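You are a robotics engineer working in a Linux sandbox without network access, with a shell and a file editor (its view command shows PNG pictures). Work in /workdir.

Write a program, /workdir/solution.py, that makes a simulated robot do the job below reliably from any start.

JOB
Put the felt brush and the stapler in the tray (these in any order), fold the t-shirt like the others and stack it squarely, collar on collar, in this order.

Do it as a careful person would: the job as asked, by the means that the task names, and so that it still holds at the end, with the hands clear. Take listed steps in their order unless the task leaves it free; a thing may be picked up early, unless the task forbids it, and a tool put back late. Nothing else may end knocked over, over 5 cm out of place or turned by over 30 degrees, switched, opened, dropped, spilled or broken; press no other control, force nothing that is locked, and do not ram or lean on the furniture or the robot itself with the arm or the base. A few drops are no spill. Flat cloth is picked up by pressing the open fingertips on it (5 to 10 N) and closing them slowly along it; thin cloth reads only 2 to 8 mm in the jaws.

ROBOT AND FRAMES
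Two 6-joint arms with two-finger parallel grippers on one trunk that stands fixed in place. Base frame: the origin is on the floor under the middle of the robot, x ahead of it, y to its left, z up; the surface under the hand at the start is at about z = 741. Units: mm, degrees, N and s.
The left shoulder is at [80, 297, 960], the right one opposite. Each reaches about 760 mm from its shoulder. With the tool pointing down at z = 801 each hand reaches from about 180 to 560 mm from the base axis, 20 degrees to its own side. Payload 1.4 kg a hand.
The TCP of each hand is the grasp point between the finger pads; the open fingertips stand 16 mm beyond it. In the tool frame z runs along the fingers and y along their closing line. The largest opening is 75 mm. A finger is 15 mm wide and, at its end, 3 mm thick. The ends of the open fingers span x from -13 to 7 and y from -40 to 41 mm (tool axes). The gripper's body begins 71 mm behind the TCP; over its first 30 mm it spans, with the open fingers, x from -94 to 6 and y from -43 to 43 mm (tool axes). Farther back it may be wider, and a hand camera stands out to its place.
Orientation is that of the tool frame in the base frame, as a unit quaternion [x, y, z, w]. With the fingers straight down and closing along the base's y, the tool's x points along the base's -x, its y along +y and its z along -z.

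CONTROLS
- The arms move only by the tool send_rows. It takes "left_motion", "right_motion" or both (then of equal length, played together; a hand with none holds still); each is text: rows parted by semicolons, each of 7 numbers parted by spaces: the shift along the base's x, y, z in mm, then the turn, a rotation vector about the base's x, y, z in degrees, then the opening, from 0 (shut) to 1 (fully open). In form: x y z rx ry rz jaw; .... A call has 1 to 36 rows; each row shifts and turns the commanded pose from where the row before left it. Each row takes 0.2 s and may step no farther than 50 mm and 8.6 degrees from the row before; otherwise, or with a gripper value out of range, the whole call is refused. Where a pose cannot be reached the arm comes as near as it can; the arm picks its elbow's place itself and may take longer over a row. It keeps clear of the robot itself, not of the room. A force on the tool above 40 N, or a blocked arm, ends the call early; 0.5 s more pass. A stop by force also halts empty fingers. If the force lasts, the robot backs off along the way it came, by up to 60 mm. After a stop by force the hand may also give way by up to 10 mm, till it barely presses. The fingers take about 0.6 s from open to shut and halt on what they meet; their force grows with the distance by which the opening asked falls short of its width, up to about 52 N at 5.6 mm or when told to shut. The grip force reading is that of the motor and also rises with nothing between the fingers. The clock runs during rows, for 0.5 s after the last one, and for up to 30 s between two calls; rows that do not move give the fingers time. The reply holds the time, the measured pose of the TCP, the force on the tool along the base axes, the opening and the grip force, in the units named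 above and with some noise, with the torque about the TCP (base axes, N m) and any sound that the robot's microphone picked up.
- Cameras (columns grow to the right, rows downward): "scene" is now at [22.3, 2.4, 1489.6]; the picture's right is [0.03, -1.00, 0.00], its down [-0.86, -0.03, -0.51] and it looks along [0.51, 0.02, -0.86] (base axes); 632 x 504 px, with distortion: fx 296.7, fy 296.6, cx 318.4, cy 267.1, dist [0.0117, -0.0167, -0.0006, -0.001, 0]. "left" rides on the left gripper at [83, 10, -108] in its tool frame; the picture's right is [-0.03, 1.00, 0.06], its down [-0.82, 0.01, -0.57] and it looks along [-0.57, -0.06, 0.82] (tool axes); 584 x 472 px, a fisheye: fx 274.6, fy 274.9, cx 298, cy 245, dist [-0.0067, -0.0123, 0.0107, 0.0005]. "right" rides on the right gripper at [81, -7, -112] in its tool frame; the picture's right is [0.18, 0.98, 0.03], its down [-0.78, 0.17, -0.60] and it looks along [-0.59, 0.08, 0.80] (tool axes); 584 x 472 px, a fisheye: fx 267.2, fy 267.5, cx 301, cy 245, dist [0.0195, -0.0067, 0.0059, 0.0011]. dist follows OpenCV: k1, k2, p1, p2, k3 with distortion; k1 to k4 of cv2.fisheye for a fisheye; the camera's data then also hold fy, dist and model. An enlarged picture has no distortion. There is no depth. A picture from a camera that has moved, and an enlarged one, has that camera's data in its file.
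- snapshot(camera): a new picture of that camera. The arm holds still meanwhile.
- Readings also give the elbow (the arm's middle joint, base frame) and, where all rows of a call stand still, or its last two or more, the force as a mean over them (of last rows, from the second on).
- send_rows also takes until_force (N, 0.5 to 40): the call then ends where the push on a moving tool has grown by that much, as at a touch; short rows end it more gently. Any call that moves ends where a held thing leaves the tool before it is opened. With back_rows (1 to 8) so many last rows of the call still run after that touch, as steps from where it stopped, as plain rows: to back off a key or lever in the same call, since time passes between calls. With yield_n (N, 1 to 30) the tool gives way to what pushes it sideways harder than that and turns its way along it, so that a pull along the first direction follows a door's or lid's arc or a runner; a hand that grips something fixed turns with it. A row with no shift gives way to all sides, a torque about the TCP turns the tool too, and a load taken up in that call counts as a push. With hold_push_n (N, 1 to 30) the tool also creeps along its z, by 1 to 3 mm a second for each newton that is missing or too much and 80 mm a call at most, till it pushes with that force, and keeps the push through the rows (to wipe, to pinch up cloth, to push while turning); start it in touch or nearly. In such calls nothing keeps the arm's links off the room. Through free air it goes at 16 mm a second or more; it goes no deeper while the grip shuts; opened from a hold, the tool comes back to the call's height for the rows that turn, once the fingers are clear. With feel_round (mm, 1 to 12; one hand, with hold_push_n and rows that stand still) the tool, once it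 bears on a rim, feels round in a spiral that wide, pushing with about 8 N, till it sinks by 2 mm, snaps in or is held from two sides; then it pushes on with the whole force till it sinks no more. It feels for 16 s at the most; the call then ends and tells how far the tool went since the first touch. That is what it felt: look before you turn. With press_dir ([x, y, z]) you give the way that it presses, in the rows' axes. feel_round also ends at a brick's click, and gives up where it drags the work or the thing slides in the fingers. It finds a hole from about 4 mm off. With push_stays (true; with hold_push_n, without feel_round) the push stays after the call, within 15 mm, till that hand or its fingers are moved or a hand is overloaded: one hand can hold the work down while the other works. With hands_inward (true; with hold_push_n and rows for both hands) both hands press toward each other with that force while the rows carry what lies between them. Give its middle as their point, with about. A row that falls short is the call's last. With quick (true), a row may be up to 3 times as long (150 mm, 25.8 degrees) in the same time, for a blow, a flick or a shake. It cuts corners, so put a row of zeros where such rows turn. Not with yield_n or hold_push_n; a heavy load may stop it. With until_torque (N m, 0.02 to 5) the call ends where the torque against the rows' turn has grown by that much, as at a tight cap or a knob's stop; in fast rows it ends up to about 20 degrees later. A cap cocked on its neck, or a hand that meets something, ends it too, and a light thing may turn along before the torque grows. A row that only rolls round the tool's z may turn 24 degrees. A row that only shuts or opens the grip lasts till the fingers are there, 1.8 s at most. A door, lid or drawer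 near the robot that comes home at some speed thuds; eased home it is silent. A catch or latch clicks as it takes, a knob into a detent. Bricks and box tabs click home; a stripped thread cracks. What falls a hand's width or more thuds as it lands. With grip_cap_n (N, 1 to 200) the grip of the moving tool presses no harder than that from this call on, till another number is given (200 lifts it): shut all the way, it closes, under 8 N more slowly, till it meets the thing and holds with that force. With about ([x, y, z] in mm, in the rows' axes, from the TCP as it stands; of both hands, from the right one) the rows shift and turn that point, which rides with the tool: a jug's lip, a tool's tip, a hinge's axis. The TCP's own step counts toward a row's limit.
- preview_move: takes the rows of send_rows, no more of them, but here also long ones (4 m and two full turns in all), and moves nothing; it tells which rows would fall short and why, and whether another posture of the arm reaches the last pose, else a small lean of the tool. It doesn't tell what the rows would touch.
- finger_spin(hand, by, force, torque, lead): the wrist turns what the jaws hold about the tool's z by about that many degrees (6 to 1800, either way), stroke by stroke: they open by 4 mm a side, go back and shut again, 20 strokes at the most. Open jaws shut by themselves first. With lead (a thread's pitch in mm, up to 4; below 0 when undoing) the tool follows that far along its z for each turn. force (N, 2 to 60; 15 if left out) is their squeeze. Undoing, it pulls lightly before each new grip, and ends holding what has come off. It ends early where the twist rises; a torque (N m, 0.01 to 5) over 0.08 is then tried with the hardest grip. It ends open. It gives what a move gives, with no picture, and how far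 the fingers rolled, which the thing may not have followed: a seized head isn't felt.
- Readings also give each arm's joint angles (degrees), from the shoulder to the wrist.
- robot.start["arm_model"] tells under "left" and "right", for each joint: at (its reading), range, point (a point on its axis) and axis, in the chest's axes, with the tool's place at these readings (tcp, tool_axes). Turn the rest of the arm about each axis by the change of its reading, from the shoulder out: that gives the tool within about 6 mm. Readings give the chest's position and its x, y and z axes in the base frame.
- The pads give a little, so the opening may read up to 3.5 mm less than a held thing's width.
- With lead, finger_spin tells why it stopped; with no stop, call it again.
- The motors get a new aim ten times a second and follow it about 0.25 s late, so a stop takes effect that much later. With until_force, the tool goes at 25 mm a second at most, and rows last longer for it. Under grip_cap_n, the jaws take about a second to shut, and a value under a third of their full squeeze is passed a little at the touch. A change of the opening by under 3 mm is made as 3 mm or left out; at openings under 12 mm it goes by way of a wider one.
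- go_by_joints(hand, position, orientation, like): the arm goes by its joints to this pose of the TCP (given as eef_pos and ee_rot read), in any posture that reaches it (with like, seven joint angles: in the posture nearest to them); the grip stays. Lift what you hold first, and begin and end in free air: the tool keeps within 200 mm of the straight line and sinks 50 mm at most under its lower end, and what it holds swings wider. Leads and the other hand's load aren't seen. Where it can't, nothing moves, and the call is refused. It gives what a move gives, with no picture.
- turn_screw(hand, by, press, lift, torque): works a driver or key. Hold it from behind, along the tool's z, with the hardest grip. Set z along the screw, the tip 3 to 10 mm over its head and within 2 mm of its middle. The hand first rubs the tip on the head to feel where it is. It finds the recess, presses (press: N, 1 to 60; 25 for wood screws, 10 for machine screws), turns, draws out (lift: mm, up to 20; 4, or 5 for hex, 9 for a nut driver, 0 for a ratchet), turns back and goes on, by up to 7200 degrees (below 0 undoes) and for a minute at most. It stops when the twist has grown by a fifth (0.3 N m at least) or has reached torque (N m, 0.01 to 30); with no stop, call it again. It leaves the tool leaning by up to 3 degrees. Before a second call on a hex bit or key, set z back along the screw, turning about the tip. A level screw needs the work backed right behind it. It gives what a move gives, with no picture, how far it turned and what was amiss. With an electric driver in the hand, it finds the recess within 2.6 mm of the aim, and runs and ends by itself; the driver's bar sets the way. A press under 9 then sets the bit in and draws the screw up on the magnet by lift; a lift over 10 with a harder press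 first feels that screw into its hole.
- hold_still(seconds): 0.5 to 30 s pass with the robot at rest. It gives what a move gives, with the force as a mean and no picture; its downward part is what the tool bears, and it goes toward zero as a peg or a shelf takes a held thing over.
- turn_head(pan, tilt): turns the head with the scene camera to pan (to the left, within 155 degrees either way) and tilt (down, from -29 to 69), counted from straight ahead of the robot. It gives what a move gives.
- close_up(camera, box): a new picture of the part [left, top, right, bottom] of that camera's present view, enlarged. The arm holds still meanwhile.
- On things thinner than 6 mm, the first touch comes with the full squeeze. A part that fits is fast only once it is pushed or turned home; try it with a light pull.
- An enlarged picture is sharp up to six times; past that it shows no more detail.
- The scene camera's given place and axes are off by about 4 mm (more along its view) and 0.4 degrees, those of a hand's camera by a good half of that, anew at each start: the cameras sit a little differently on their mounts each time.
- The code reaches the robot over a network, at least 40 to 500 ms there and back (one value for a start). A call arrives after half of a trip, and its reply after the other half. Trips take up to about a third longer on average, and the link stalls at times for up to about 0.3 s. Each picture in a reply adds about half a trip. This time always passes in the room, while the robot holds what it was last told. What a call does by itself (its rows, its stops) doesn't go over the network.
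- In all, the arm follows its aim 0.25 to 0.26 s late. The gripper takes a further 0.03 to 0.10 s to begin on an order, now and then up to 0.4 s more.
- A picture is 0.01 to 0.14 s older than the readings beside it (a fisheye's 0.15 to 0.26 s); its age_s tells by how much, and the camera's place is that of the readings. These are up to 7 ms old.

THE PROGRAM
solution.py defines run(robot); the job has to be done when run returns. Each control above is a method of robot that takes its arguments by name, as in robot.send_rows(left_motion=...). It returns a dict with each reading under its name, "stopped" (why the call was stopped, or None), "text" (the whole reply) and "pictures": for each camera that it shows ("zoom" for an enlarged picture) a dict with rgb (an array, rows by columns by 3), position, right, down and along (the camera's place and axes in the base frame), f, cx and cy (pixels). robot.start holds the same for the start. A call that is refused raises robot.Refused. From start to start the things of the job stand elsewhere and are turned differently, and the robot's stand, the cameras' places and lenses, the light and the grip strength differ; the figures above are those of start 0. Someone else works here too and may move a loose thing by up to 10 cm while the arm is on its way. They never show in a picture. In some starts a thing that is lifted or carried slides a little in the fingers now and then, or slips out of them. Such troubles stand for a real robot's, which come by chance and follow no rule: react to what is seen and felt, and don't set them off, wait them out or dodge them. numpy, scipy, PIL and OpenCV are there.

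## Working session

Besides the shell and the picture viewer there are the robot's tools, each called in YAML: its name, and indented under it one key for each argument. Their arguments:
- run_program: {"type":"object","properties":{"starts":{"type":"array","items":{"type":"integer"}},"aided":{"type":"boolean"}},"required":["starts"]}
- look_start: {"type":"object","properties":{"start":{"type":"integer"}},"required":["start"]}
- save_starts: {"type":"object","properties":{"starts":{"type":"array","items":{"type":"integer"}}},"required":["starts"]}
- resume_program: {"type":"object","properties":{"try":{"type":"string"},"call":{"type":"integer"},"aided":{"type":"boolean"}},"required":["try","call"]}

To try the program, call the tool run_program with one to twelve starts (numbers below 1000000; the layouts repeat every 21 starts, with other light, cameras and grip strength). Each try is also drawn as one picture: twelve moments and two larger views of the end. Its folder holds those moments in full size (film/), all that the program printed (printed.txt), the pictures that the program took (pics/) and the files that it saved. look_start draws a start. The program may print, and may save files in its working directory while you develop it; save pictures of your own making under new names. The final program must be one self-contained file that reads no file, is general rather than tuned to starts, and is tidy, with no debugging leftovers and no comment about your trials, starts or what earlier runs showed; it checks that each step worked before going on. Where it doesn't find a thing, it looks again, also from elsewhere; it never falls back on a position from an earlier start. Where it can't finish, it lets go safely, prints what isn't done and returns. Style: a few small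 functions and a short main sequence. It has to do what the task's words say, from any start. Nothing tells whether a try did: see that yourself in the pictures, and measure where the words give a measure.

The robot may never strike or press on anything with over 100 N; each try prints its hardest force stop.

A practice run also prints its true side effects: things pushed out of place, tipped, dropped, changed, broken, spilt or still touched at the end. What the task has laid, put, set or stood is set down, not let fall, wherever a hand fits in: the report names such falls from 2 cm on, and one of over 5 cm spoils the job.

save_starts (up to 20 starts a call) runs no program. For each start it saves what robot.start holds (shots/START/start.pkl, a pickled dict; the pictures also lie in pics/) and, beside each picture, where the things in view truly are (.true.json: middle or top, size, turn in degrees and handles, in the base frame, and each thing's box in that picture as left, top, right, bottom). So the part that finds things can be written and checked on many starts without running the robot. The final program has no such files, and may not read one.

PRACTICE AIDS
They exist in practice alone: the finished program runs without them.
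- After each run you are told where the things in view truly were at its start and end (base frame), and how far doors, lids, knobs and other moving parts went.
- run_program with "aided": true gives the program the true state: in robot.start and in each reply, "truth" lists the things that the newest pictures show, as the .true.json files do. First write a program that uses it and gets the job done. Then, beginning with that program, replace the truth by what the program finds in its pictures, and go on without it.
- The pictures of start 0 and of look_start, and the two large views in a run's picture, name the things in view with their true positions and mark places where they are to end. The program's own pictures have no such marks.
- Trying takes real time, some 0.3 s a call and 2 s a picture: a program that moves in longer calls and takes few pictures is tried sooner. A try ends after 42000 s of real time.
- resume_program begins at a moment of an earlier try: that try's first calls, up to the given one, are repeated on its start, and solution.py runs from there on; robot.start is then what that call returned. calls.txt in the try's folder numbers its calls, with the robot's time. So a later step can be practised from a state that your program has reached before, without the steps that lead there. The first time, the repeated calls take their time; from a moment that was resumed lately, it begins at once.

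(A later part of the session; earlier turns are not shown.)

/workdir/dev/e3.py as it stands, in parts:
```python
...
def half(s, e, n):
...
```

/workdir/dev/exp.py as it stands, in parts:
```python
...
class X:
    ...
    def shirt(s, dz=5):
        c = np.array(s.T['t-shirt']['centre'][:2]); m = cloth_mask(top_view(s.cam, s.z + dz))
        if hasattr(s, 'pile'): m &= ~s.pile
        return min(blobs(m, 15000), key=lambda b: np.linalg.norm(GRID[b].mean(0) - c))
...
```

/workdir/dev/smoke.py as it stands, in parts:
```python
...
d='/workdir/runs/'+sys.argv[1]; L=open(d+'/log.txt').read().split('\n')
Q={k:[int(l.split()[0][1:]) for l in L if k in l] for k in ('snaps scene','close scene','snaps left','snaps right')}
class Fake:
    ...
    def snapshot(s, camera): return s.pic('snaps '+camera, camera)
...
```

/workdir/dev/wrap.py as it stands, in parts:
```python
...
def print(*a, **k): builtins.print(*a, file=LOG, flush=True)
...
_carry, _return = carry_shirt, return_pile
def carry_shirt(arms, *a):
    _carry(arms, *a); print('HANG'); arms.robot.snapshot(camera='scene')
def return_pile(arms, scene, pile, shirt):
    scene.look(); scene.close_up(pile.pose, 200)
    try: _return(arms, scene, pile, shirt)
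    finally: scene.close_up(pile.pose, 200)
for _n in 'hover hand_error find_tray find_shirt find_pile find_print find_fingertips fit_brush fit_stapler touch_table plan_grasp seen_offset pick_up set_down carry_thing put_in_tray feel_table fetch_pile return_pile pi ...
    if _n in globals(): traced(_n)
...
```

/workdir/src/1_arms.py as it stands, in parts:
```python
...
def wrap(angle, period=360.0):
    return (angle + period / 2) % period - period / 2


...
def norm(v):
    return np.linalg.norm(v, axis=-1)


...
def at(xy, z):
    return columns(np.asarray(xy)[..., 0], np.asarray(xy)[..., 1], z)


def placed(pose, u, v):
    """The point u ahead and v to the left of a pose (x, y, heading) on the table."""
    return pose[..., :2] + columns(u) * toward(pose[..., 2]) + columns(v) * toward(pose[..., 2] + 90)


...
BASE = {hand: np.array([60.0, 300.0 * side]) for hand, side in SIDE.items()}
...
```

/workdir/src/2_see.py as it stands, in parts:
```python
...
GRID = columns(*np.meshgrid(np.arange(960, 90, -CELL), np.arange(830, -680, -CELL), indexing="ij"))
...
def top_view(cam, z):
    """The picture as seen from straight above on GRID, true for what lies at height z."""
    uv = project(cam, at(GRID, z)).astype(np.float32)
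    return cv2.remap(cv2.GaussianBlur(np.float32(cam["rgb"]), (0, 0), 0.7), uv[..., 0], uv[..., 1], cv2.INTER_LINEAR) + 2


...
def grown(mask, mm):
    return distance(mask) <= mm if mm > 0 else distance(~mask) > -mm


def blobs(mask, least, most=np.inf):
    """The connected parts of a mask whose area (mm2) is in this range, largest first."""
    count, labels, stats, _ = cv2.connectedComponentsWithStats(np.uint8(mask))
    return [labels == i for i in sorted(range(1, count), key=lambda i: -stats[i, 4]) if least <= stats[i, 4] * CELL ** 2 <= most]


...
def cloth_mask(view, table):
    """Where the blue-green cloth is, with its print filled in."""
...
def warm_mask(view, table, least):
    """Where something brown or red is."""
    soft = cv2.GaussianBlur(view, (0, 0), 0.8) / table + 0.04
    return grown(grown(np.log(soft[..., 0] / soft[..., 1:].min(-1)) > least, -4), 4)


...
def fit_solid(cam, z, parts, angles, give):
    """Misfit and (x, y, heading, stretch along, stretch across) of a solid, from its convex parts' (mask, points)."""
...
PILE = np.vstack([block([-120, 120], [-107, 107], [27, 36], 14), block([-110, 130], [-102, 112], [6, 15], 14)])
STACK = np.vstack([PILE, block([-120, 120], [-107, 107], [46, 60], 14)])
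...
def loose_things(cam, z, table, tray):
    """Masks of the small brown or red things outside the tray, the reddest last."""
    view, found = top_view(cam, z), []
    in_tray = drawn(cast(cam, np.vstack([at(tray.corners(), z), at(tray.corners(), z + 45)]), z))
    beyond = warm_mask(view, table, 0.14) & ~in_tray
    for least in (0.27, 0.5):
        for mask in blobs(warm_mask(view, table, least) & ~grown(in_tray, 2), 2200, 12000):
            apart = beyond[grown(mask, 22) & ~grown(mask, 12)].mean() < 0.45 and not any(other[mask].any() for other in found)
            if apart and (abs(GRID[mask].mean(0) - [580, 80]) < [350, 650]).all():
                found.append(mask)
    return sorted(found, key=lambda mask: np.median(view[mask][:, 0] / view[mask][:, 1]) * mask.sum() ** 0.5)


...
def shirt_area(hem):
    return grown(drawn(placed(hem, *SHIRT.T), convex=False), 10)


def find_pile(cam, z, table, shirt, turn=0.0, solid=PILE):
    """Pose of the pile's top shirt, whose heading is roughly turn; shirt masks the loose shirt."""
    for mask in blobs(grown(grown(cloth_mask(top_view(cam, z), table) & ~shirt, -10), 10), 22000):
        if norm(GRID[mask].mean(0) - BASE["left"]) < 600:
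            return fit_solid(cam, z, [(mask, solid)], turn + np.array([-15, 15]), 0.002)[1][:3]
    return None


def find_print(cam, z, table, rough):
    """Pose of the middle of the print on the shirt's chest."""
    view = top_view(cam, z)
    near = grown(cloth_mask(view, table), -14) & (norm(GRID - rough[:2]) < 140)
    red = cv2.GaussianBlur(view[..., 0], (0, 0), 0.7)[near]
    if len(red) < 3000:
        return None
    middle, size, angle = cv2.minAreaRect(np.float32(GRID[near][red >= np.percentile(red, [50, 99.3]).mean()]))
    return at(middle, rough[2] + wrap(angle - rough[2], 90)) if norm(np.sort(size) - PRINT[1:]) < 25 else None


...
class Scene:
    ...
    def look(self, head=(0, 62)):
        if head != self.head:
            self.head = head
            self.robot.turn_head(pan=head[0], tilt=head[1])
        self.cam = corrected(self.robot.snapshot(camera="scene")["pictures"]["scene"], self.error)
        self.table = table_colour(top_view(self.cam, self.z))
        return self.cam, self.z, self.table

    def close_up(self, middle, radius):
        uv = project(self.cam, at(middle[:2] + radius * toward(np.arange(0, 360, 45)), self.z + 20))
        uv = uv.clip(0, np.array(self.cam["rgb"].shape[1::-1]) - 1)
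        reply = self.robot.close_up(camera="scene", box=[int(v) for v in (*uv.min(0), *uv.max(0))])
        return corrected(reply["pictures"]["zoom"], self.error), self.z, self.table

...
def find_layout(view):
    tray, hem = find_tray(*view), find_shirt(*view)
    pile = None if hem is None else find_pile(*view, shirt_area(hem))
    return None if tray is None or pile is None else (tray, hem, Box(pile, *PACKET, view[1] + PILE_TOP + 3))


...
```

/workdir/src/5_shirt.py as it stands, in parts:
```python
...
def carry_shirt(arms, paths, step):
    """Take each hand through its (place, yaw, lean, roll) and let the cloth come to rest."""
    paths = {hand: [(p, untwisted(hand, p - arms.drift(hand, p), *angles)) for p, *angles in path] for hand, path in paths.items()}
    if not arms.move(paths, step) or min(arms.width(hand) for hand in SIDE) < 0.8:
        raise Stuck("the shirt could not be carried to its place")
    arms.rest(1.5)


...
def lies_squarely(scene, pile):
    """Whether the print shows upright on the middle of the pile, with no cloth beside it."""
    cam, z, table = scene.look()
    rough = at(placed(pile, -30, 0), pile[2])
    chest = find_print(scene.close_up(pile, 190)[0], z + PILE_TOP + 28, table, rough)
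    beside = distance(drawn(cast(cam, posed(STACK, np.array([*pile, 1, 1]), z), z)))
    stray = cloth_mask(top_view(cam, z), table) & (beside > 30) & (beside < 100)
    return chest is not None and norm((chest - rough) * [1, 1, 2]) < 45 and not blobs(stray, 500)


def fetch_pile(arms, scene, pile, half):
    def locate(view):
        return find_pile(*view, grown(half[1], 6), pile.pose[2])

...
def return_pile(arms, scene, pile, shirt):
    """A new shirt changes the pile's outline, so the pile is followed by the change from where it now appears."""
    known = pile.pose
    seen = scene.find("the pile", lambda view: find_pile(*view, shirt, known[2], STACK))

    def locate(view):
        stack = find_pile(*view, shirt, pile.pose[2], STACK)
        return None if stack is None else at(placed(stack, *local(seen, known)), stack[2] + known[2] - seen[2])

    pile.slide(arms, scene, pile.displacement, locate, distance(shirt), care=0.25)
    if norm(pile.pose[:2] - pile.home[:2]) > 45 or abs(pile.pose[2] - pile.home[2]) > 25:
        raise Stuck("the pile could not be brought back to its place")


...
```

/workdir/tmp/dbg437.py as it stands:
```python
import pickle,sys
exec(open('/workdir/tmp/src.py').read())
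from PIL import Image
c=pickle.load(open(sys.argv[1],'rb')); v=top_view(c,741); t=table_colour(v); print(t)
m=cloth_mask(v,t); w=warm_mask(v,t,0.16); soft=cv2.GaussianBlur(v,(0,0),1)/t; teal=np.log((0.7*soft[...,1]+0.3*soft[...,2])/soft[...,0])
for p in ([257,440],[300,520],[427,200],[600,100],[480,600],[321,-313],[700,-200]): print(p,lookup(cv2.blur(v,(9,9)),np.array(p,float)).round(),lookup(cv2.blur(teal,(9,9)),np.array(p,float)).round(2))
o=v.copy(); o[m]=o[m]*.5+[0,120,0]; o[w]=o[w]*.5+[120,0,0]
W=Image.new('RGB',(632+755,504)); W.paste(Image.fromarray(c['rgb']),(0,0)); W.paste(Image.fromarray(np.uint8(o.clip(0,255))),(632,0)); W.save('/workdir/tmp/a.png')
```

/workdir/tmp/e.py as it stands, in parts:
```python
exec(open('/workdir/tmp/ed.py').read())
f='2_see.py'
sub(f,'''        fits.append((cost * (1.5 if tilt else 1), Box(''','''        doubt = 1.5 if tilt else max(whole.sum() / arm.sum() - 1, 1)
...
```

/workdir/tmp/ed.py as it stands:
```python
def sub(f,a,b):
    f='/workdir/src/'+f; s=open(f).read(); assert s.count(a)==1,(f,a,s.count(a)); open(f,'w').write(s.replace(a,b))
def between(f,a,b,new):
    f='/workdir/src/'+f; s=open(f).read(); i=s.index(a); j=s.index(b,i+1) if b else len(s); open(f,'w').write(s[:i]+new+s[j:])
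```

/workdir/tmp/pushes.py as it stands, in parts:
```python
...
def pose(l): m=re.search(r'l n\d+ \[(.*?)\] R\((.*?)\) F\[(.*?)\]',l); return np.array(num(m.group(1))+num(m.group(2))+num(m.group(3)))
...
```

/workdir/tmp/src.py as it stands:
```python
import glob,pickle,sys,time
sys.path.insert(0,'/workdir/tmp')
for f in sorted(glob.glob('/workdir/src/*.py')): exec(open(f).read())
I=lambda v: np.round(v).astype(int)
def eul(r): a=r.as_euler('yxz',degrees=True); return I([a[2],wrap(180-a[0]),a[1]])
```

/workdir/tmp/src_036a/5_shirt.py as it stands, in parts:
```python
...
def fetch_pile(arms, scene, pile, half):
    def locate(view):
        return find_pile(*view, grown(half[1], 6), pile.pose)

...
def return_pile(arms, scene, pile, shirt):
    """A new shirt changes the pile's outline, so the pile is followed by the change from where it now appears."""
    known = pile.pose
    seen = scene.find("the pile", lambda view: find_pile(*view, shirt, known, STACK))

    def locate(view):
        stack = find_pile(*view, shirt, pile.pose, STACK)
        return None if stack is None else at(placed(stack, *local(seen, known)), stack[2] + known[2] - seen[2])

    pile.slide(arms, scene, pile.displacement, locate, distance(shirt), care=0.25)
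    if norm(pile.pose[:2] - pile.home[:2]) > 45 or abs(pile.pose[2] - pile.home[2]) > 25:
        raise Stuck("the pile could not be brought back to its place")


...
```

```bash
cd /workdir && python3 - <<'E'
exec(open('/workdir/tmp/ed.py').read())
between('2_see.py','def find_pile','def find_print','''def find_pile(cam, z, table, shirt, rough, solid=PILE, within=270):
    """Pose of the pile's top shirt, near the rough one; shirt masks the loose shirt."""
    for mask in blobs(grown(grown(cloth_mask(top_view(cam, z), table) & ~shirt, -10), 10), 22000):
        if norm(GRID[mask].mean(0) - rough[:2]) < within:
            return fit_solid(cam, z, [(mask, solid)], rough[2] + np.array([-15, 15]), 0.002)[1][:3]
    return None


''')
sub('2_see.py','find_pile(*view, shirt_area(hem))','find_pile(*view, shirt_area(hem), at(BASE["left"], 0), within=620)')
sub('5_shirt.py','find_pile(*view, grown(half[1], 6), pile.pose[2])','find_pile(*view, grown(half[1], 6), pile.pose)')
sub('5_shirt.py','find_pile(*view, shirt, known[2], STACK)','find_pile(*view, shirt, known, STACK)')
sub('5_shirt.py','find_pile(*view, shirt, pile.pose[2], STACK)','find_pile(*view, shirt, pile.pose, STACK)')
sub('5_shirt.py','placed(pile, -30, 0)','placed(pile, -24, 0)')
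sub('5_shirt.py','< 45 and not blobs(stray, 500)','< 36 and not blobs(stray, 300)')
sub('../dev/wrap.py',"find_half fold_onto_pile'","find_half fold_onto_pile lies_squarely'")
sub('../dev/wrap.py',"    scene.look(); scene.close_up(pile.pose, 200)\n","")
sub('../dev/wrap.py',"""def carry_shirt(arms, *a):
    _carry(arms, *a); print('HANG'); arms.robot.snapshot(camera='scene')
""","")
E
./build.sh all && python3 dev/smoke.py 035_start431 && python3 tmp/t_stress.py 1
```

```text
1096 solution.py
< fold_in_half [447 -106 62.0] cpu0.4
Not done: folding and stacking the t-shirt (cannot make out the halved shirt).
166 ok of 180
17 0 [('tray', array([ 13, -12]))] 
17 1 [('tray', array([ 13, -12]))] g1.07 sat1.09 gam0.88
2 1 [('tray', array([-26,  11]))] g1.34 sat1.23 gam1.02
113 1 things 1 [array([ 553, -218])] g1.19 sat1.14 gam0.86
126 0 [('tray', array([19, -5]))] 
126 1 [('tray', array([19, -5]))] g0.96 sat0.98 gam0.93
129 0 [('tray', array([ 13, -12]))] 
129 1 [('tray', array([ 13, -12]))] g0.85 sat0.91 gam1.16
39 1 [('folded t-shirt', array([ -8, -19]))] g0.89 sat1.13 gam1.01
424 0 [('tray', array([17,  1]))] 
429 0 [('folded t-shirt', array([-13, -19]))] 
429 1 [('folded t-shirt', array([-13, -19]))] g0.88 sat0.86 gam1.03
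437 0 [('folded t-shirt', array([-14, -22]))] 
437 1 [('folded t-shirt', array([-15, -23]))] g1.05 sat1.04 gam1.11
```

```bash
cd /workdir && sed -i "s/^Q={k:\[int(l.split()\[0\]\[1:\]) for l in L if k in l\]/Q={k:[int(l.split()[0][1:]) for p,l in zip(L,L[1:]) if k in l and p!='HANG']/" dev/smoke.py && python3 dev/smoke.py 035_start431; grep lies_sq /tmp/smoke_start431/log.txt; python3 tmp/dbg437.py $(ls runs/*_start113/cam003.pkl | tail -1) >/dev/null
```

```text
< fold_in_half [447 -106 62.0] cpu0.5
< fetch_pile None cpu3.1
< fold_onto_pile None cpu0.7
< return_pile None cpu3.1
= lies_squarely True cpu0.1
```

View /workdir/tmp/a.png

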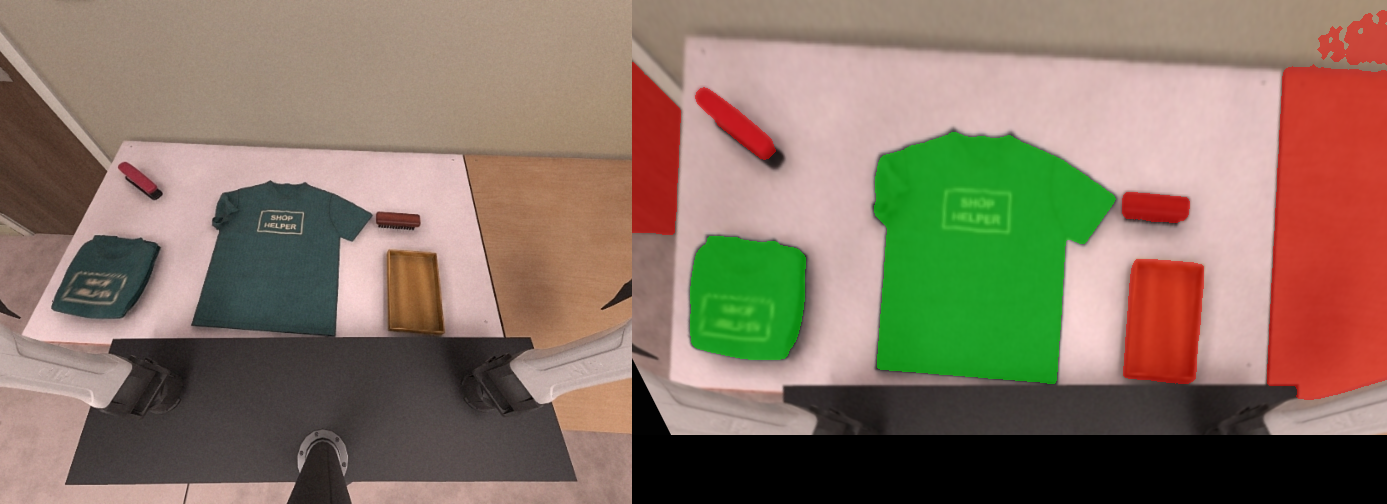

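```bash
cd /workdir && python3 - <<'E'
exec(open('/workdir/tmp/ed.py').read())
sub('2_see.py','''    beyond = warm_mask(view, table, 0.14) & ~in_tray
    for least in (0.27, 0.5):
''','''    for least in (0.27, 0.5):
        beyond = warm_mask(view, table, least / 2) & ~in_tray
''')
E
python3 tmp/t_stress.py 5 | grep -v "'tray', arr\|'folded t-shirt', arr"; python3 tmp/t_loose.py; ./build.sh all && python3 dev/smoke.py 035_start431; python3 -c "
print([441+l for l in (3,5,7,8,10,13,15,16,17,19)], 462+17, 462+7)"
```

```text
501 ok of 540
1072 ok of 1075
016_start129/cam037.pkl no tray
016_start129/cam039.pkl no tray
016_start129/cam041.pkl no tray
1096 solution.py
< fold_in_half [447 -106 62.0] cpu0.4
< fetch_pile None cpu2.8
< fold_onto_pile None cpu0.7
< return_pile None cpu2.4
[444, 446, 448, 449, 451, 454, 456, 457, 458, 460] 479 469
```

run_program:
  starts: [444,446,448,449,451,454,456,457,458,460,479,469]
  aided: true

```text
start 444: the program ran to its end; ended at 349 s after 155 calls; force stops 0; side effects: none; picture: runs/036_start444/film.png
truly, at the start (base frame, mm): felt brush middle [545.0, -384.0, 766.0], turned 74.0 degrees; tray top [282.0, -345.0, 753.0], turned 72.0 degrees; stapler middle [709.0, 410.0, 763.0], turned -69.0 degrees; t-shirt middle [456.0, 47.0, 750.0], its own corners (two of the hem, then the upper outer ends) [[217.0, 256.0, 750.0], [179.0, -107.0, 751.0], [553.0, -240.0, 751.0], [612.0, 306.0, 751.0]], the middle of its top edge [679.0, 23.0, 750.0], 100% lying open; folded t-shirt middle [426.0, 479.0, 779.0], turned -97.0 degrees; tray middle [282.0, -345.0, 761.0], turned -108.0 degrees; folded t-shirt middle [435.0, 480.0, 758.0], turned -100.0 degrees
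truly, at the end (base frame, mm): felt brush middle [285.0, -376.0, 771.0], turned 164.0 degrees; tray top [282.0, -345.0, 753.0], turned 72.0 degrees; stapler middle [292.0, -322.0, 768.0], turned -16.0 degrees; t-shirt middle [432.0, 476.0, 800.0], its own corners (two of the hem, then the upper outer ends) [[540.0, 496.0, 791.0], [550.0, 413.0, 778.0], [462.0, 510.0, 791.0], [460.0, 470.0, 800.0]], the middle of its top edge [551.0, 483.0, 802.0], 29% lying open; stapler arm middle [293.0, -322.0, 792.0], turned to -0.0 degrees (shut 0.0, open 9.0); tray middle [282.0, -345.0, 761.0], turned -108.0 degrees; folded t-shirt middle [428.0, 476.0, 779.0], turned -89.0 degrees; folded t-shirt middle [439.0, 477.0, 758.0], turned -89.0 degrees
truly, parts that move: stapler arm turns from 0 (shut) to 9 (open) degrees: -0 at the start, -0 to -0 on the way, -0 at the end

start 446: the program ran to its end; ended at 351 s after 151 calls; force stops 0; side effects: none; picture: runs/036_start446/film.png
truly, at the start (base frame, mm): felt brush middle [533.0, -296.0, 756.0], turned -78.0 degrees; tray top [371.0, -302.0, 745.0], turned 96.0 degrees; stapler middle [663.0, 438.0, 756.0], turned -123.0 degrees; t-shirt middle [480.0, 81.0, 742.0], its own corners (two of the hem, then the upper outer ends) [[220.0, 258.0, 741.0], [225.0, -106.0, 741.0], [552.0, -114.0, 757.0], [606.0, 353.0, 741.0]], the middle of its top edge [704.0, 79.0, 741.0], 100% lying open; folded t-shirt middle [370.0, 466.0, 770.0], turned -79.0 degrees; folded t-shirt middle [381.0, 479.0, 750.0], turned -82.0 degrees; tray middle [371.0, -302.0, 754.0], turned -84.0 degrees; stapler arm middle [662.0, 437.0, 783.0], turned to -0.0 degrees (shut 0.0, open 9.0)
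truly, at the end (base frame, mm): felt brush middle [389.0, -319.0, 761.0], turned 9.0 degrees; tray top [371.0, -302.0, 745.0], turned 96.0 degrees; stapler middle [369.0, -272.0, 762.0], turned -173.0 degrees; t-shirt middle [397.0, 460.0, 791.0], its own corners (two of the hem, then the upper outer ends) [[492.0, 501.0, 782.0], [524.0, 455.0, 779.0], [409.0, 517.0, 782.0], [428.0, 447.0, 790.0]], the middle of its top edge [515.0, 491.0, 786.0], 28% lying open; folded t-shirt middle [395.0, 457.0, 770.0], turned -74.0 degrees; folded t-shirt middle [404.0, 465.0, 750.0], turned -75.0 degrees; stapler arm middle [368.0, -272.0, 788.0], turned to -0.0 degrees (shut 0.0, open 9.0); tray middle [371.0, -302.0, 754.0], turned -84.0 degrees
truly, parts that move: stapler arm turns from 0 (shut) to 9 (open) degrees: -0 at the start, -0 to -0 on the way, -0 at the end

start 448: the program ran to its end; ended at 352 s after 154 calls; force stops 1, the hardest at 51 N; side effects: none; picture: runs/036_start448/film.png
truly, at the start (base frame, mm): felt brush middle [557.0, -233.0, 762.0], turned -146.0 degrees; tray top [318.0, -298.0, 751.0], turned 96.0 degrees; stapler middle [529.0, 526.0, 763.0], turned -107.0 degrees; t-shirt middle [445.0, 108.0, 750.0], its own corners (two of the hem, then the upper outer ends) [[176.0, 267.0, 748.0], [202.0, -98.0, 748.0], [622.0, -94.0, 747.0], [558.0, 382.0, 748.0]], the middle of its top edge [652.0, 122.0, 771.0], 96% lying open; folded t-shirt middle [327.0, 517.0, 777.0], turned -78.0 degrees; folded t-shirt middle [338.0, 530.0, 756.0], turned -80.0 degrees; tray middle [318.0, -298.0, 761.0], turned -84.0 degrees; stapler arm middle [529.0, 525.0, 790.0], turned to -0.0 degrees (shut 0.0, open 9.0)
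truly, at the end (base frame, mm): felt brush middle [329.0, -331.0, 767.0], turned -173.0 degrees; tray top [318.0, -298.0, 751.0], turned 96.0 degrees; stapler middle [317.0, -272.0, 768.0], turned -171.0 degrees; t-shirt middle [336.0, 508.0, 801.0], its own corners (two of the hem, then the upper outer ends) [[401.0, 501.0, 790.0], [478.0, 459.0, 775.0], [335.0, 547.0, 788.0], [383.0, 499.0, 793.0]], the middle of its top edge [462.0, 524.0, 793.0], 28% lying open; folded t-shirt middle [341.0, 506.0, 777.0], turned -82.0 degrees; folded t-shirt middle [351.0, 511.0, 756.0], turned -82.0 degrees; stapler arm middle [316.0, -272.0, 795.0], turned to -0.0 degrees (shut 0.0, open 9.0); tray middle [318.0, -298.0, 761.0], turned -84.0 degrees
truly, parts that move: stapler arm turns from 0 (shut) to 9 (open) degrees: -0 at the start, -0 to -0 on the way, -0 at the end

start 449: the program ran to its end; ended at 401 s after 176 calls; force stops 0; side effects: none; picture: runs/036_start449/film.png
truly, at the start (base frame, mm): felt brush middle [532.0, -222.0, 750.0], turned 85.0 degrees; tray top [312.0, -240.0, 737.0], turned 85.0 degrees; stapler middle [679.0, 580.0, 748.0], turned -128.0 degrees; t-shirt middle [464.0, 131.0, 735.0], its own corners (two of the hem, then the upper outer ends) [[222.0, 335.0, 734.0], [193.0, -29.0, 735.0], [574.0, -146.0, 734.0], [568.0, 284.0, 761.0]], the middle of its top edge [686.0, 119.0, 734.0], 100% lying open; folded t-shirt middle [354.0, 572.0, 763.0], turned -95.0 degrees; folded t-shirt middle [363.0, 572.0, 742.0], turned -98.0 degrees; tray middle [312.0, -240.0, 746.0], turned -95.0 degrees; stapler arm middle [679.0, 579.0, 774.0], turned to -0.0 degrees (shut 0.0, open 9.0)
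truly, at the end (base frame, mm): felt brush middle [322.0, -263.0, 755.0], turned -3.0 degrees; tray top [312.0, -240.0, 737.0], turned 85.0 degrees; stapler middle [323.0, -210.0, 753.0], turned 178.0 degrees; t-shirt middle [354.0, 536.0, 786.0], its own corners (two of the hem, then the upper outer ends) [[428.0, 523.0, 775.0], [449.0, 465.0, 776.0], [391.0, 575.0, 775.0], [388.0, 516.0, 779.0]], the middle of its top edge [485.0, 512.0, 770.0], 30% lying open; folded t-shirt middle [358.0, 533.0, 763.0], turned -98.0 degrees; folded t-shirt middle [364.0, 526.0, 742.0], turned -98.0 degrees; tray middle [312.0, -240.0, 746.0], turned -95.0 degrees; stapler arm middle [321.0, -210.0, 779.0], turned to -0.0 degrees (shut 0.0, open 9.0)
truly, parts that move: stapler arm turns from 0 (shut) to 9 (open) degrees: -0 at the start, -0 to -0 on the way, -0 at the end

start 451: the program ran to its end; ended at 312 s after 150 calls; force stops 0; side effects: none; picture: runs/036_start451/film.png
truly, at the start (base frame, mm): felt brush middle [543.0, -346.0, 757.0], turned 172.0 degrees; tray top [339.0, -413.0, 745.0], turned 88.0 degrees; stapler middle [739.0, 298.0, 756.0], turned -154.0 degrees; t-shirt middle [489.0, -9.0, 742.0], its own corners (two of the hem, then the upper outer ends) [[236.0, 182.0, 741.0], [223.0, -182.0, 743.0], [606.0, -288.0, 742.0], [625.0, 261.0, 742.0]], the middle of its top edge [713.0, -17.0, 741.0], 100% lying open; tray middle [339.0, -413.0, 755.0], turned -92.0 degrees; folded t-shirt middle [414.0, 384.0, 771.0], turned -87.0 degrees; folded t-shirt middle [427.0, 391.0, 750.0], turned -90.0 degrees
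truly, at the end (base frame, mm): felt brush middle [346.0, -450.0, 762.0], turned -178.0 degrees; tray top [339.0, -413.0, 745.0], turned 89.0 degrees; stapler middle [345.0, -388.0, 761.0], turned 180.0 degrees; t-shirt middle [422.0, 374.0, 793.0], its own corners (two of the hem, then the upper outer ends) [[533.0, 418.0, 783.0], [499.0, 359.0, 782.0], [431.0, 412.0, 782.0], [494.0, 422.0, 787.0]], the middle of its top edge [549.0, 367.0, 782.0], 29% lying open; stapler arm middle [344.0, -388.0, 787.0], turned to -0.0 degrees (shut 0.0, open 9.0); tray middle [339.0, -413.0, 755.0], turned -91.0 degrees; folded t-shirt middle [426.0, 371.0, 771.0], turned -87.0 degrees; folded t-shirt middle [436.0, 377.0, 750.0], turned -87.0 degrees
truly, parts that move: stapler arm turns from 0 (shut) to 9 (open) degrees: -0 at the start, -0 to -0 on the way, -0 at the end

start 454: the program ran to its end; ended at 323 s after 156 calls; force stops 0; side effects: none; picture: runs/036_start454/film.png
truly, at the start (base frame, mm): felt brush middle [494.0, -364.0, 762.0], turned -139.0 degrees; tray top [284.0, -362.0, 750.0], turned 85.0 degrees; stapler middle [687.0, 368.0, 760.0], turned -141.0 degrees; t-shirt middle [447.0, 28.0, 748.0], its own corners (two of the hem, then the upper outer ends) [[201.0, 227.0, 747.0], [176.0, -136.0, 748.0], [574.0, -206.0, 758.0], [594.0, 290.0, 747.0]], the middle of its top edge [669.0, 9.0, 747.0], 100% lying open; folded t-shirt middle [417.0, 454.0, 776.0], turned -97.0 degrees; tray middle [284.0, -362.0, 758.0], turned -95.0 degrees; folded t-shirt middle [426.0, 454.0, 755.0], turned -100.0 degrees
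truly, at the end (base frame, mm): felt brush middle [288.0, -386.0, 767.0], turned 176.0 degrees; tray top [284.0, -362.0, 750.0], turned 85.0 degrees; stapler middle [286.0, -333.0, 765.0], turned 176.0 degrees; t-shirt middle [422.0, 434.0, 797.0], its own corners (two of the hem, then the upper outer ends) [[533.0, 441.0, 788.0], [534.0, 362.0, 784.0], [448.0, 469.0, 787.0], [450.0, 406.0, 791.0]], the middle of its top edge [536.0, 412.0, 793.0], 29% lying open; stapler arm middle [284.0, -333.0, 790.0], turned to -0.0 degrees (shut 0.0, open 9.0); tray middle [284.0, -362.0, 758.0], turned -95.0 degrees; folded t-shirt middle [418.0, 428.0, 776.0], turned -101.0 degrees; folded t-shirt middle [428.0, 420.0, 755.0], turned -102.0 degrees
truly, parts that move: stapler arm turns from 0 (shut) to 9 (open) degrees: -0 at the start, -0 to -0 on the way, -0 at the end

start 456: the program ran to its end; ended at 361 s after 176 calls; force stops 0; side effects: none; picture: runs/036_start456/film.png
truly, at the start (base frame, mm): felt brush middle [532.0, -402.0, 755.0], turned 22.0 degrees; tray top [265.0, -404.0, 743.0], turned 88.0 degrees; stapler middle [616.0, 319.0, 754.0], turned -177.0 degrees; t-shirt middle [457.0, -16.0, 742.0], its own corners (two of the hem, then the upper outer ends) [[405.0, 54.0, 757.0], [171.0, -158.0, 742.0], [545.0, -299.0, 741.0], [609.0, 246.0, 741.0]], the middle of its top edge [674.0, -38.0, 740.0], 95% lying open; folded t-shirt middle [352.0, 367.0, 769.0], turned -98.0 degrees; folded t-shirt middle [362.0, 368.0, 749.0], turned -100.0 degrees; tray middle [265.0, -404.0, 752.0], turned -92.0 degrees; stapler arm middle [614.0, 319.0, 779.0], turned to -0.0 degrees (shut 0.0, open 9.0)
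truly, at the end (base frame, mm): felt brush middle [265.0, -423.0, 760.0], turned -4.0 degrees; tray top [265.0, -404.0, 743.0], turned 88.0 degrees; stapler middle [262.0, -375.0, 759.0], turned 178.0 degrees; t-shirt middle [332.0, 358.0, 792.0], its own corners (two of the hem, then the upper outer ends) [[445.0, 394.0, 781.0], [395.0, 365.0, 781.0], [331.0, 395.0, 781.0], [379.0, 348.0, 799.0]], the middle of its top edge [464.0, 346.0, 781.0], 28% lying open; stapler arm middle [260.0, -375.0, 784.0], turned to -0.0 degrees (shut 0.0, open 9.0); tray middle [265.0, -404.0, 752.0], turned -92.0 degrees; folded t-shirt middle [342.0, 357.0, 769.0], turned -89.0 degrees; folded t-shirt middle [356.0, 360.0, 749.0], turned -90.0 degrees
truly, parts that move: stapler arm turns from 0 (shut) to 9 (open) degrees: -0 at the start, -0 to -0 on the way, -0 at the end

start 457: the program ran to its end; ended at 410 s after 176 calls; force stops 0; side effects: none; picture: runs/036_start457/film.png
truly, at the start (base frame, mm): felt brush middle [565.0, -353.0, 754.0], turned -7.0 degrees; tray top [359.0, -362.0, 742.0], turned 94.0 degrees; stapler middle [606.0, 424.0, 754.0], turned -133.0 degrees; t-shirt middle [469.0, 34.0, 740.0], its own corners (two of the hem, then the upper outer ends) [[203.0, 206.0, 739.0], [217.0, -158.0, 740.0], [607.0, -236.0, 740.0], [586.0, 313.0, 740.0]], the middle of its top edge [693.0, 42.0, 739.0], 100% lying open; folded t-shirt middle [347.0, 418.0, 768.0], turned -110.0 degrees; folded t-shirt middle [357.0, 422.0, 748.0], turned -113.0 degrees; tray middle [359.0, -362.0, 751.0], turned -86.0 degrees; stapler arm middle [604.0, 423.0, 781.0], turned to -0.0 degrees (shut 0.0, open 9.0)
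truly, at the end (base frame, mm): felt brush middle [382.0, -380.0, 759.0], turned 4.0 degrees; tray top [359.0, -362.0, 742.0], turned 94.0 degrees; stapler middle [361.0, -329.0, 759.0], turned -176.0 degrees; t-shirt middle [323.0, 418.0, 793.0], its own corners (two of the hem, then the upper outer ends) [[423.0, 411.0, 780.0], [403.0, 404.0, 780.0], [337.0, 449.0, 780.0], [346.0, 392.0, 788.0]], the middle of its top edge [453.0, 389.0, 777.0], 28% lying open; folded t-shirt middle [332.0, 414.0, 768.0], turned -102.0 degrees; folded t-shirt middle [338.0, 409.0, 748.0], turned -104.0 degrees; stapler arm middle [359.0, -329.0, 786.0], turned to -0.0 degrees (shut 0.0, open 9.0); tray middle [359.0, -362.0, 751.0], turned -86.0 degrees
truly, parts that move: stapler arm turns from 0 (shut) to 9 (open) degrees: -0 at the start, -0 to -0 on the way, -0 at the end

start 458: the program ran to its end; ended at 381 s after 186 calls; force stops 0; side effects: none; picture: runs/036_start458/film.png
truly, at the start (base frame, mm): felt brush middle [496.0, -263.0, 751.0], turned -75.0 degrees; tray top [321.0, -313.0, 740.0], turned 102.0 degrees; stapler middle [639.0, 417.0, 750.0], turned 172.0 degrees; t-shirt middle [427.0, 102.0, 738.0], its own corners (two of the hem, then the upper outer ends) [[294.0, 167.0, 750.0], [178.0, -96.0, 737.0], [571.0, -161.0, 738.0], [531.0, 386.0, 737.0]], the middle of its top edge [648.0, 120.0, 736.0], 100% lying open; tray middle [321.0, -313.0, 749.0], turned -78.0 degrees; folded t-shirt middle [257.0, 479.0, 766.0], turned -92.0 degrees; folded t-shirt middle [267.0, 477.0, 745.0], turned -94.0 degrees; stapler arm middle [638.0, 417.0, 775.0], turned to -0.0 degrees (shut 0.0, open 9.0)
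truly, at the end (base frame, mm): felt brush middle [324.0, -335.0, 756.0], turned 6.0 degrees; tray top [321.0, -313.0, 740.0], turned 102.0 degrees; stapler middle [315.0, -292.0, 755.0], turned -166.0 degrees; t-shirt middle [294.0, 477.0, 788.0], its own corners (two of the hem, then the upper outer ends) [[383.0, 496.0, 778.0], [405.0, 423.0, 778.0], [317.0, 517.0, 777.0], [340.0, 476.0, 781.0]], the middle of its top edge [419.0, 470.0, 776.0], 29% lying open; folded t-shirt middle [299.0, 472.0, 766.0], turned -91.0 degrees; folded t-shirt middle [308.0, 465.0, 745.0], turned -88.0 degrees; stapler arm middle [314.0, -292.0, 780.0], turned to -0.0 degrees (shut 0.0, open 9.0); tray middle [321.0, -313.0, 749.0], turned -78.0 degrees
truly, parts that move: stapler arm turns from 0 (shut) to 9 (open) degrees: -0 at the start, -0 to -0 on the way, -0 at the end

start 460: the program ran to its end; ended at 413 s after 173 calls; force stops 0; side effects: none; picture: runs/036_start460/film.png
truly, at the start (base frame, mm): felt brush middle [597.0, -273.0, 757.0], turned 92.0 degrees; tray top [294.0, -349.0, 745.0], turned 103.0 degrees; stapler middle [512.0, 428.0, 756.0], turned -79.0 degrees; t-shirt middle [436.0, 59.0, 744.0], its own corners (two of the hem, then the upper outer ends) [[367.0, 157.0, 759.0], [172.0, -119.0, 745.0], [560.0, -211.0, 742.0], [554.0, 338.0, 743.0]], the middle of its top edge [654.0, 64.0, 742.0], 95% lying open; folded t-shirt middle [321.0, 465.0, 771.0], turned -90.0 degrees; folded t-shirt middle [330.0, 467.0, 750.0], turned -93.0 degrees; tray middle [294.0, -349.0, 754.0], turned -77.0 degrees; stapler arm middle [512.0, 427.0, 781.0], turned to -0.0 degrees (shut 0.0, open 9.0)
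truly, at the end (base frame, mm): felt brush middle [309.0, -373.0, 762.0], turned -172.0 degrees; tray top [294.0, -349.0, 745.0], turned 103.0 degrees; stapler middle [285.0, -324.0, 761.0], turned 14.0 degrees; t-shirt middle [332.0, 463.0, 794.0], its own corners (two of the hem, then the upper outer ends) [[415.0, 469.0, 783.0], [436.0, 412.0, 783.0], [338.0, 505.0, 783.0], [371.0, 448.0, 789.0]], the middle of its top edge [456.0, 441.0, 781.0], 28% lying open; folded t-shirt middle [337.0, 457.0, 771.0], turned -96.0 degrees; folded t-shirt middle [340.0, 446.0, 750.0], turned -96.0 degrees; stapler arm middle [286.0, -324.0, 786.0], turned to -0.0 degrees (shut 0.0, open 9.0); tray middle [294.0, -349.0, 754.0], turned -77.0 degrees
truly, parts that move: stapler arm turns from 0 (shut) to 9 (open) degrees: -0 at the start, -0 to -0 on the way, -0 at the end

start 479: the program ran to its end; ended at 485 s after 232 calls; force stops 1, the hardest at 40 N; side effects: shop pile was pushed out of place; shop tee is still touched; picture: runs/036_start479/film.png
truly, at the start (base frame, mm): felt brush middle [496.0, -263.0, 751.0], turned -75.0 degrees; tray top [321.0, -313.0, 740.0], turned 102.0 degrees; stapler middle [639.0, 417.0, 750.0], turned 172.0 degrees; t-shirt middle [427.0, 102.0, 738.0], its own corners (two of the hem, then the upper outer ends) [[294.0, 167.0, 750.0], [178.0, -96.0, 737.0], [571.0, -161.0, 738.0], [531.0, 386.0, 737.0]], the middle of its top edge [648.0, 120.0, 736.0], 100% lying open; folded t-shirt middle [257.0, 479.0, 766.0], turned -92.0 degrees; folded t-shirt middle [267.0, 477.0, 745.0], turned -94.0 degrees; tray middle [321.0, -313.0, 749.0], turned -78.0 degrees; stapler arm middle [638.0, 417.0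, 775.0], turned to -0.0 degrees (shut 0.0, open 9.0)
truly, at the end (base frame, mm): felt brush middle [328.0, -334.0, 756.0], turned -164.0 degrees; tray top [321.0, -313.0, 740.0], turned 102.0 degrees; stapler middle [318.0, -287.0, 755.0], turned -164.0 degrees; t-shirt middle [289.0, 437.0, 787.0], its own corners (two of the hem, then the upper outer ends) [[383.0, 468.0, 778.0], [361.0, 411.0, 779.0], [309.0, 481.0, 777.0], [329.0, 423.0, 781.0]], the middle of its top edge [422.0, 422.0, 774.0], 30% lying open; folded t-shirt middle [298.0, 436.0, 766.0], turned -93.0 degrees; folded t-shirt middle [305.0, 431.0, 745.0], turned -91.0 degrees; stapler arm middle [316.0, -287.0, 780.0], turned to -0.0 degrees (shut 0.0, open 9.0); tray middle [321.0, -313.0, 749.0], turned -78.0 degrees
truly, parts that move: stapler arm turns from 0 (shut) to 9 (open) degrees: -0 at the start, -0 to -0 on the way, -0 at the end

start 469: the program ran to its end; ended at 358 s after 159 calls; force stops 1, the hardest at 40 N; side effects: none; picture: runs/036_start469/film.png
truly, at the start (base frame, mm): felt brush middle [557.0, -233.0, 762.0], turned -146.0 degrees; tray top [318.0, -298.0, 751.0], turned 96.0 degrees; stapler middle [529.0, 526.0, 763.0], turned -107.0 degrees; t-shirt middle [445.0, 108.0, 750.0], its own corners (two of the hem, then the upper outer ends) [[176.0, 267.0, 748.0], [202.0, -98.0, 748.0], [622.0, -94.0, 747.0], [558.0, 382.0, 748.0]], the middle of its top edge [652.0, 122.0, 771.0], 96% lying open; folded t-shirt middle [327.0, 517.0, 777.0], turned -78.0 degrees; folded t-shirt middle [338.0, 530.0, 756.0], turned -80.0 degrees; tray middle [318.0, -298.0, 761.0], turned -84.0 degrees; stapler arm middle [529.0, 525.0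, 790.0], turned to -0.0 degrees (shut 0.0, open 9.0)
truly, at the end (base frame, mm): felt brush middle [321.0, -333.0, 767.0], turned -172.0 degrees; tray top [318.0, -298.0, 751.0], turned 96.0 degrees; stapler middle [311.0, -267.0, 768.0], turned -173.0 degrees; t-shirt middle [324.0, 525.0, 799.0], its own corners (two of the hem, then the upper outer ends) [[391.0, 558.0, 792.0], [452.0, 513.0, 789.0], [334.0, 567.0, 788.0], [357.0, 522.0, 793.0]], the middle of its top edge [448.0, 558.0, 786.0], 29% lying open; folded t-shirt middle [331.0, 513.0, 777.0], turned -73.0 degrees; folded t-shirt middle [338.0, 517.0, 756.0], turned -74.0 degrees; stapler arm middle [310.0, -267.0, 795.0], turned to -0.0 degrees (shut 0.0, open 9.0); tray middle [318.0, -298.0, 761.0], turned -84.0 degrees
truly, parts that move: stapler arm turns from 0 (shut) to 9 (open) degrees: -0 at the start, -0 to -0 on the way, -0 at the end
```

```bash
cd /workdir; python3 tmp/pk.py 036 1; grep -H 'Not done\|lies_sq.*False' runs/036*/log.txt | cut -c1-200; grep -H 'passed its limit' runs/036*/log.txt | cut -c1-150
```

```text
t444 neck [123   5] mid [4 0] top 39 corners [-109   99] [-107 -102] [ 127 -106] [115 101]
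t446 neck [125   0] mid [3 2] top 39 corners [-115   89] [-101  -91] [ 120 -103] [104 111]
t448 neck [122   1] mid [-5  3] top 44 corners [-123   92] [-100 -102] [135 -90] [103 105]
t449 neck [129  -3] mid [-4  2] top 37 corners [-115  -99] [ 123 -104] [118 103] [-122   96]
t451 neck [123 -10] mid [-4  3] top 45 corners [-104  103] [-121 -101] [  97 -109] [111  89]
t454 neck [119   7] mid [3 7] top 38 corners [-109  -95] [127 -96] [112 110] [-109   99]
t456 neck [122 -13] mid [-10   1] top 37 corners [-109  101] [-136  -93] [122 -87] [110  99]
t457 neck [124   1] mid [-10   2] top 40 corners [-120  -99] [122 -91] [104 105] [-122   91]
t458 neck [120   0] mid [-5  5] top 43 corners [-119  -97] [ 117 -102] [105 116] [-122   92]
t460 neck [120  -3] mid [-6  5] top 42 corners [-116  -96] [116 -95] [110 105] [-116   96]
t469 neck [125   9] mid [-3 14] top 46 corners [-106  120] [-114  -91] [117 -92] [110 103]
t479 neck [125  -7] mid [-9  1] top 47 corners [-133 -105] [ 117 -102] [119  96] [-104  107]
runs/036_start479/log.txt:Not done: folding and stacking the t-shirt (the pile could not be brought back to its place).
runs/036_start448/log.txt:  #88 t195.6 r1012 send_ | l n22 [316 454 756] R(157,-18,-6) F[ 0 -1  2] w74.9 , the hardest at 51 N stopped in row 22 (left
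runs/036_start469/log.txt:  #85 t185.7 r799 send_ | l n22 [308 463 754] R(157,-15,-5) F[ 0 -1  1] w75.0 , the hardest at 40 N stopped in row 22 (left 
runs/036_start479/log.txt:  #155 t342.5 r1997 send_ | l n14 [340 318 740] R(-90,-12,3) F[ 0 -1  1] w74.9 , the hardest at 40 N stopped in row 14 (left
```

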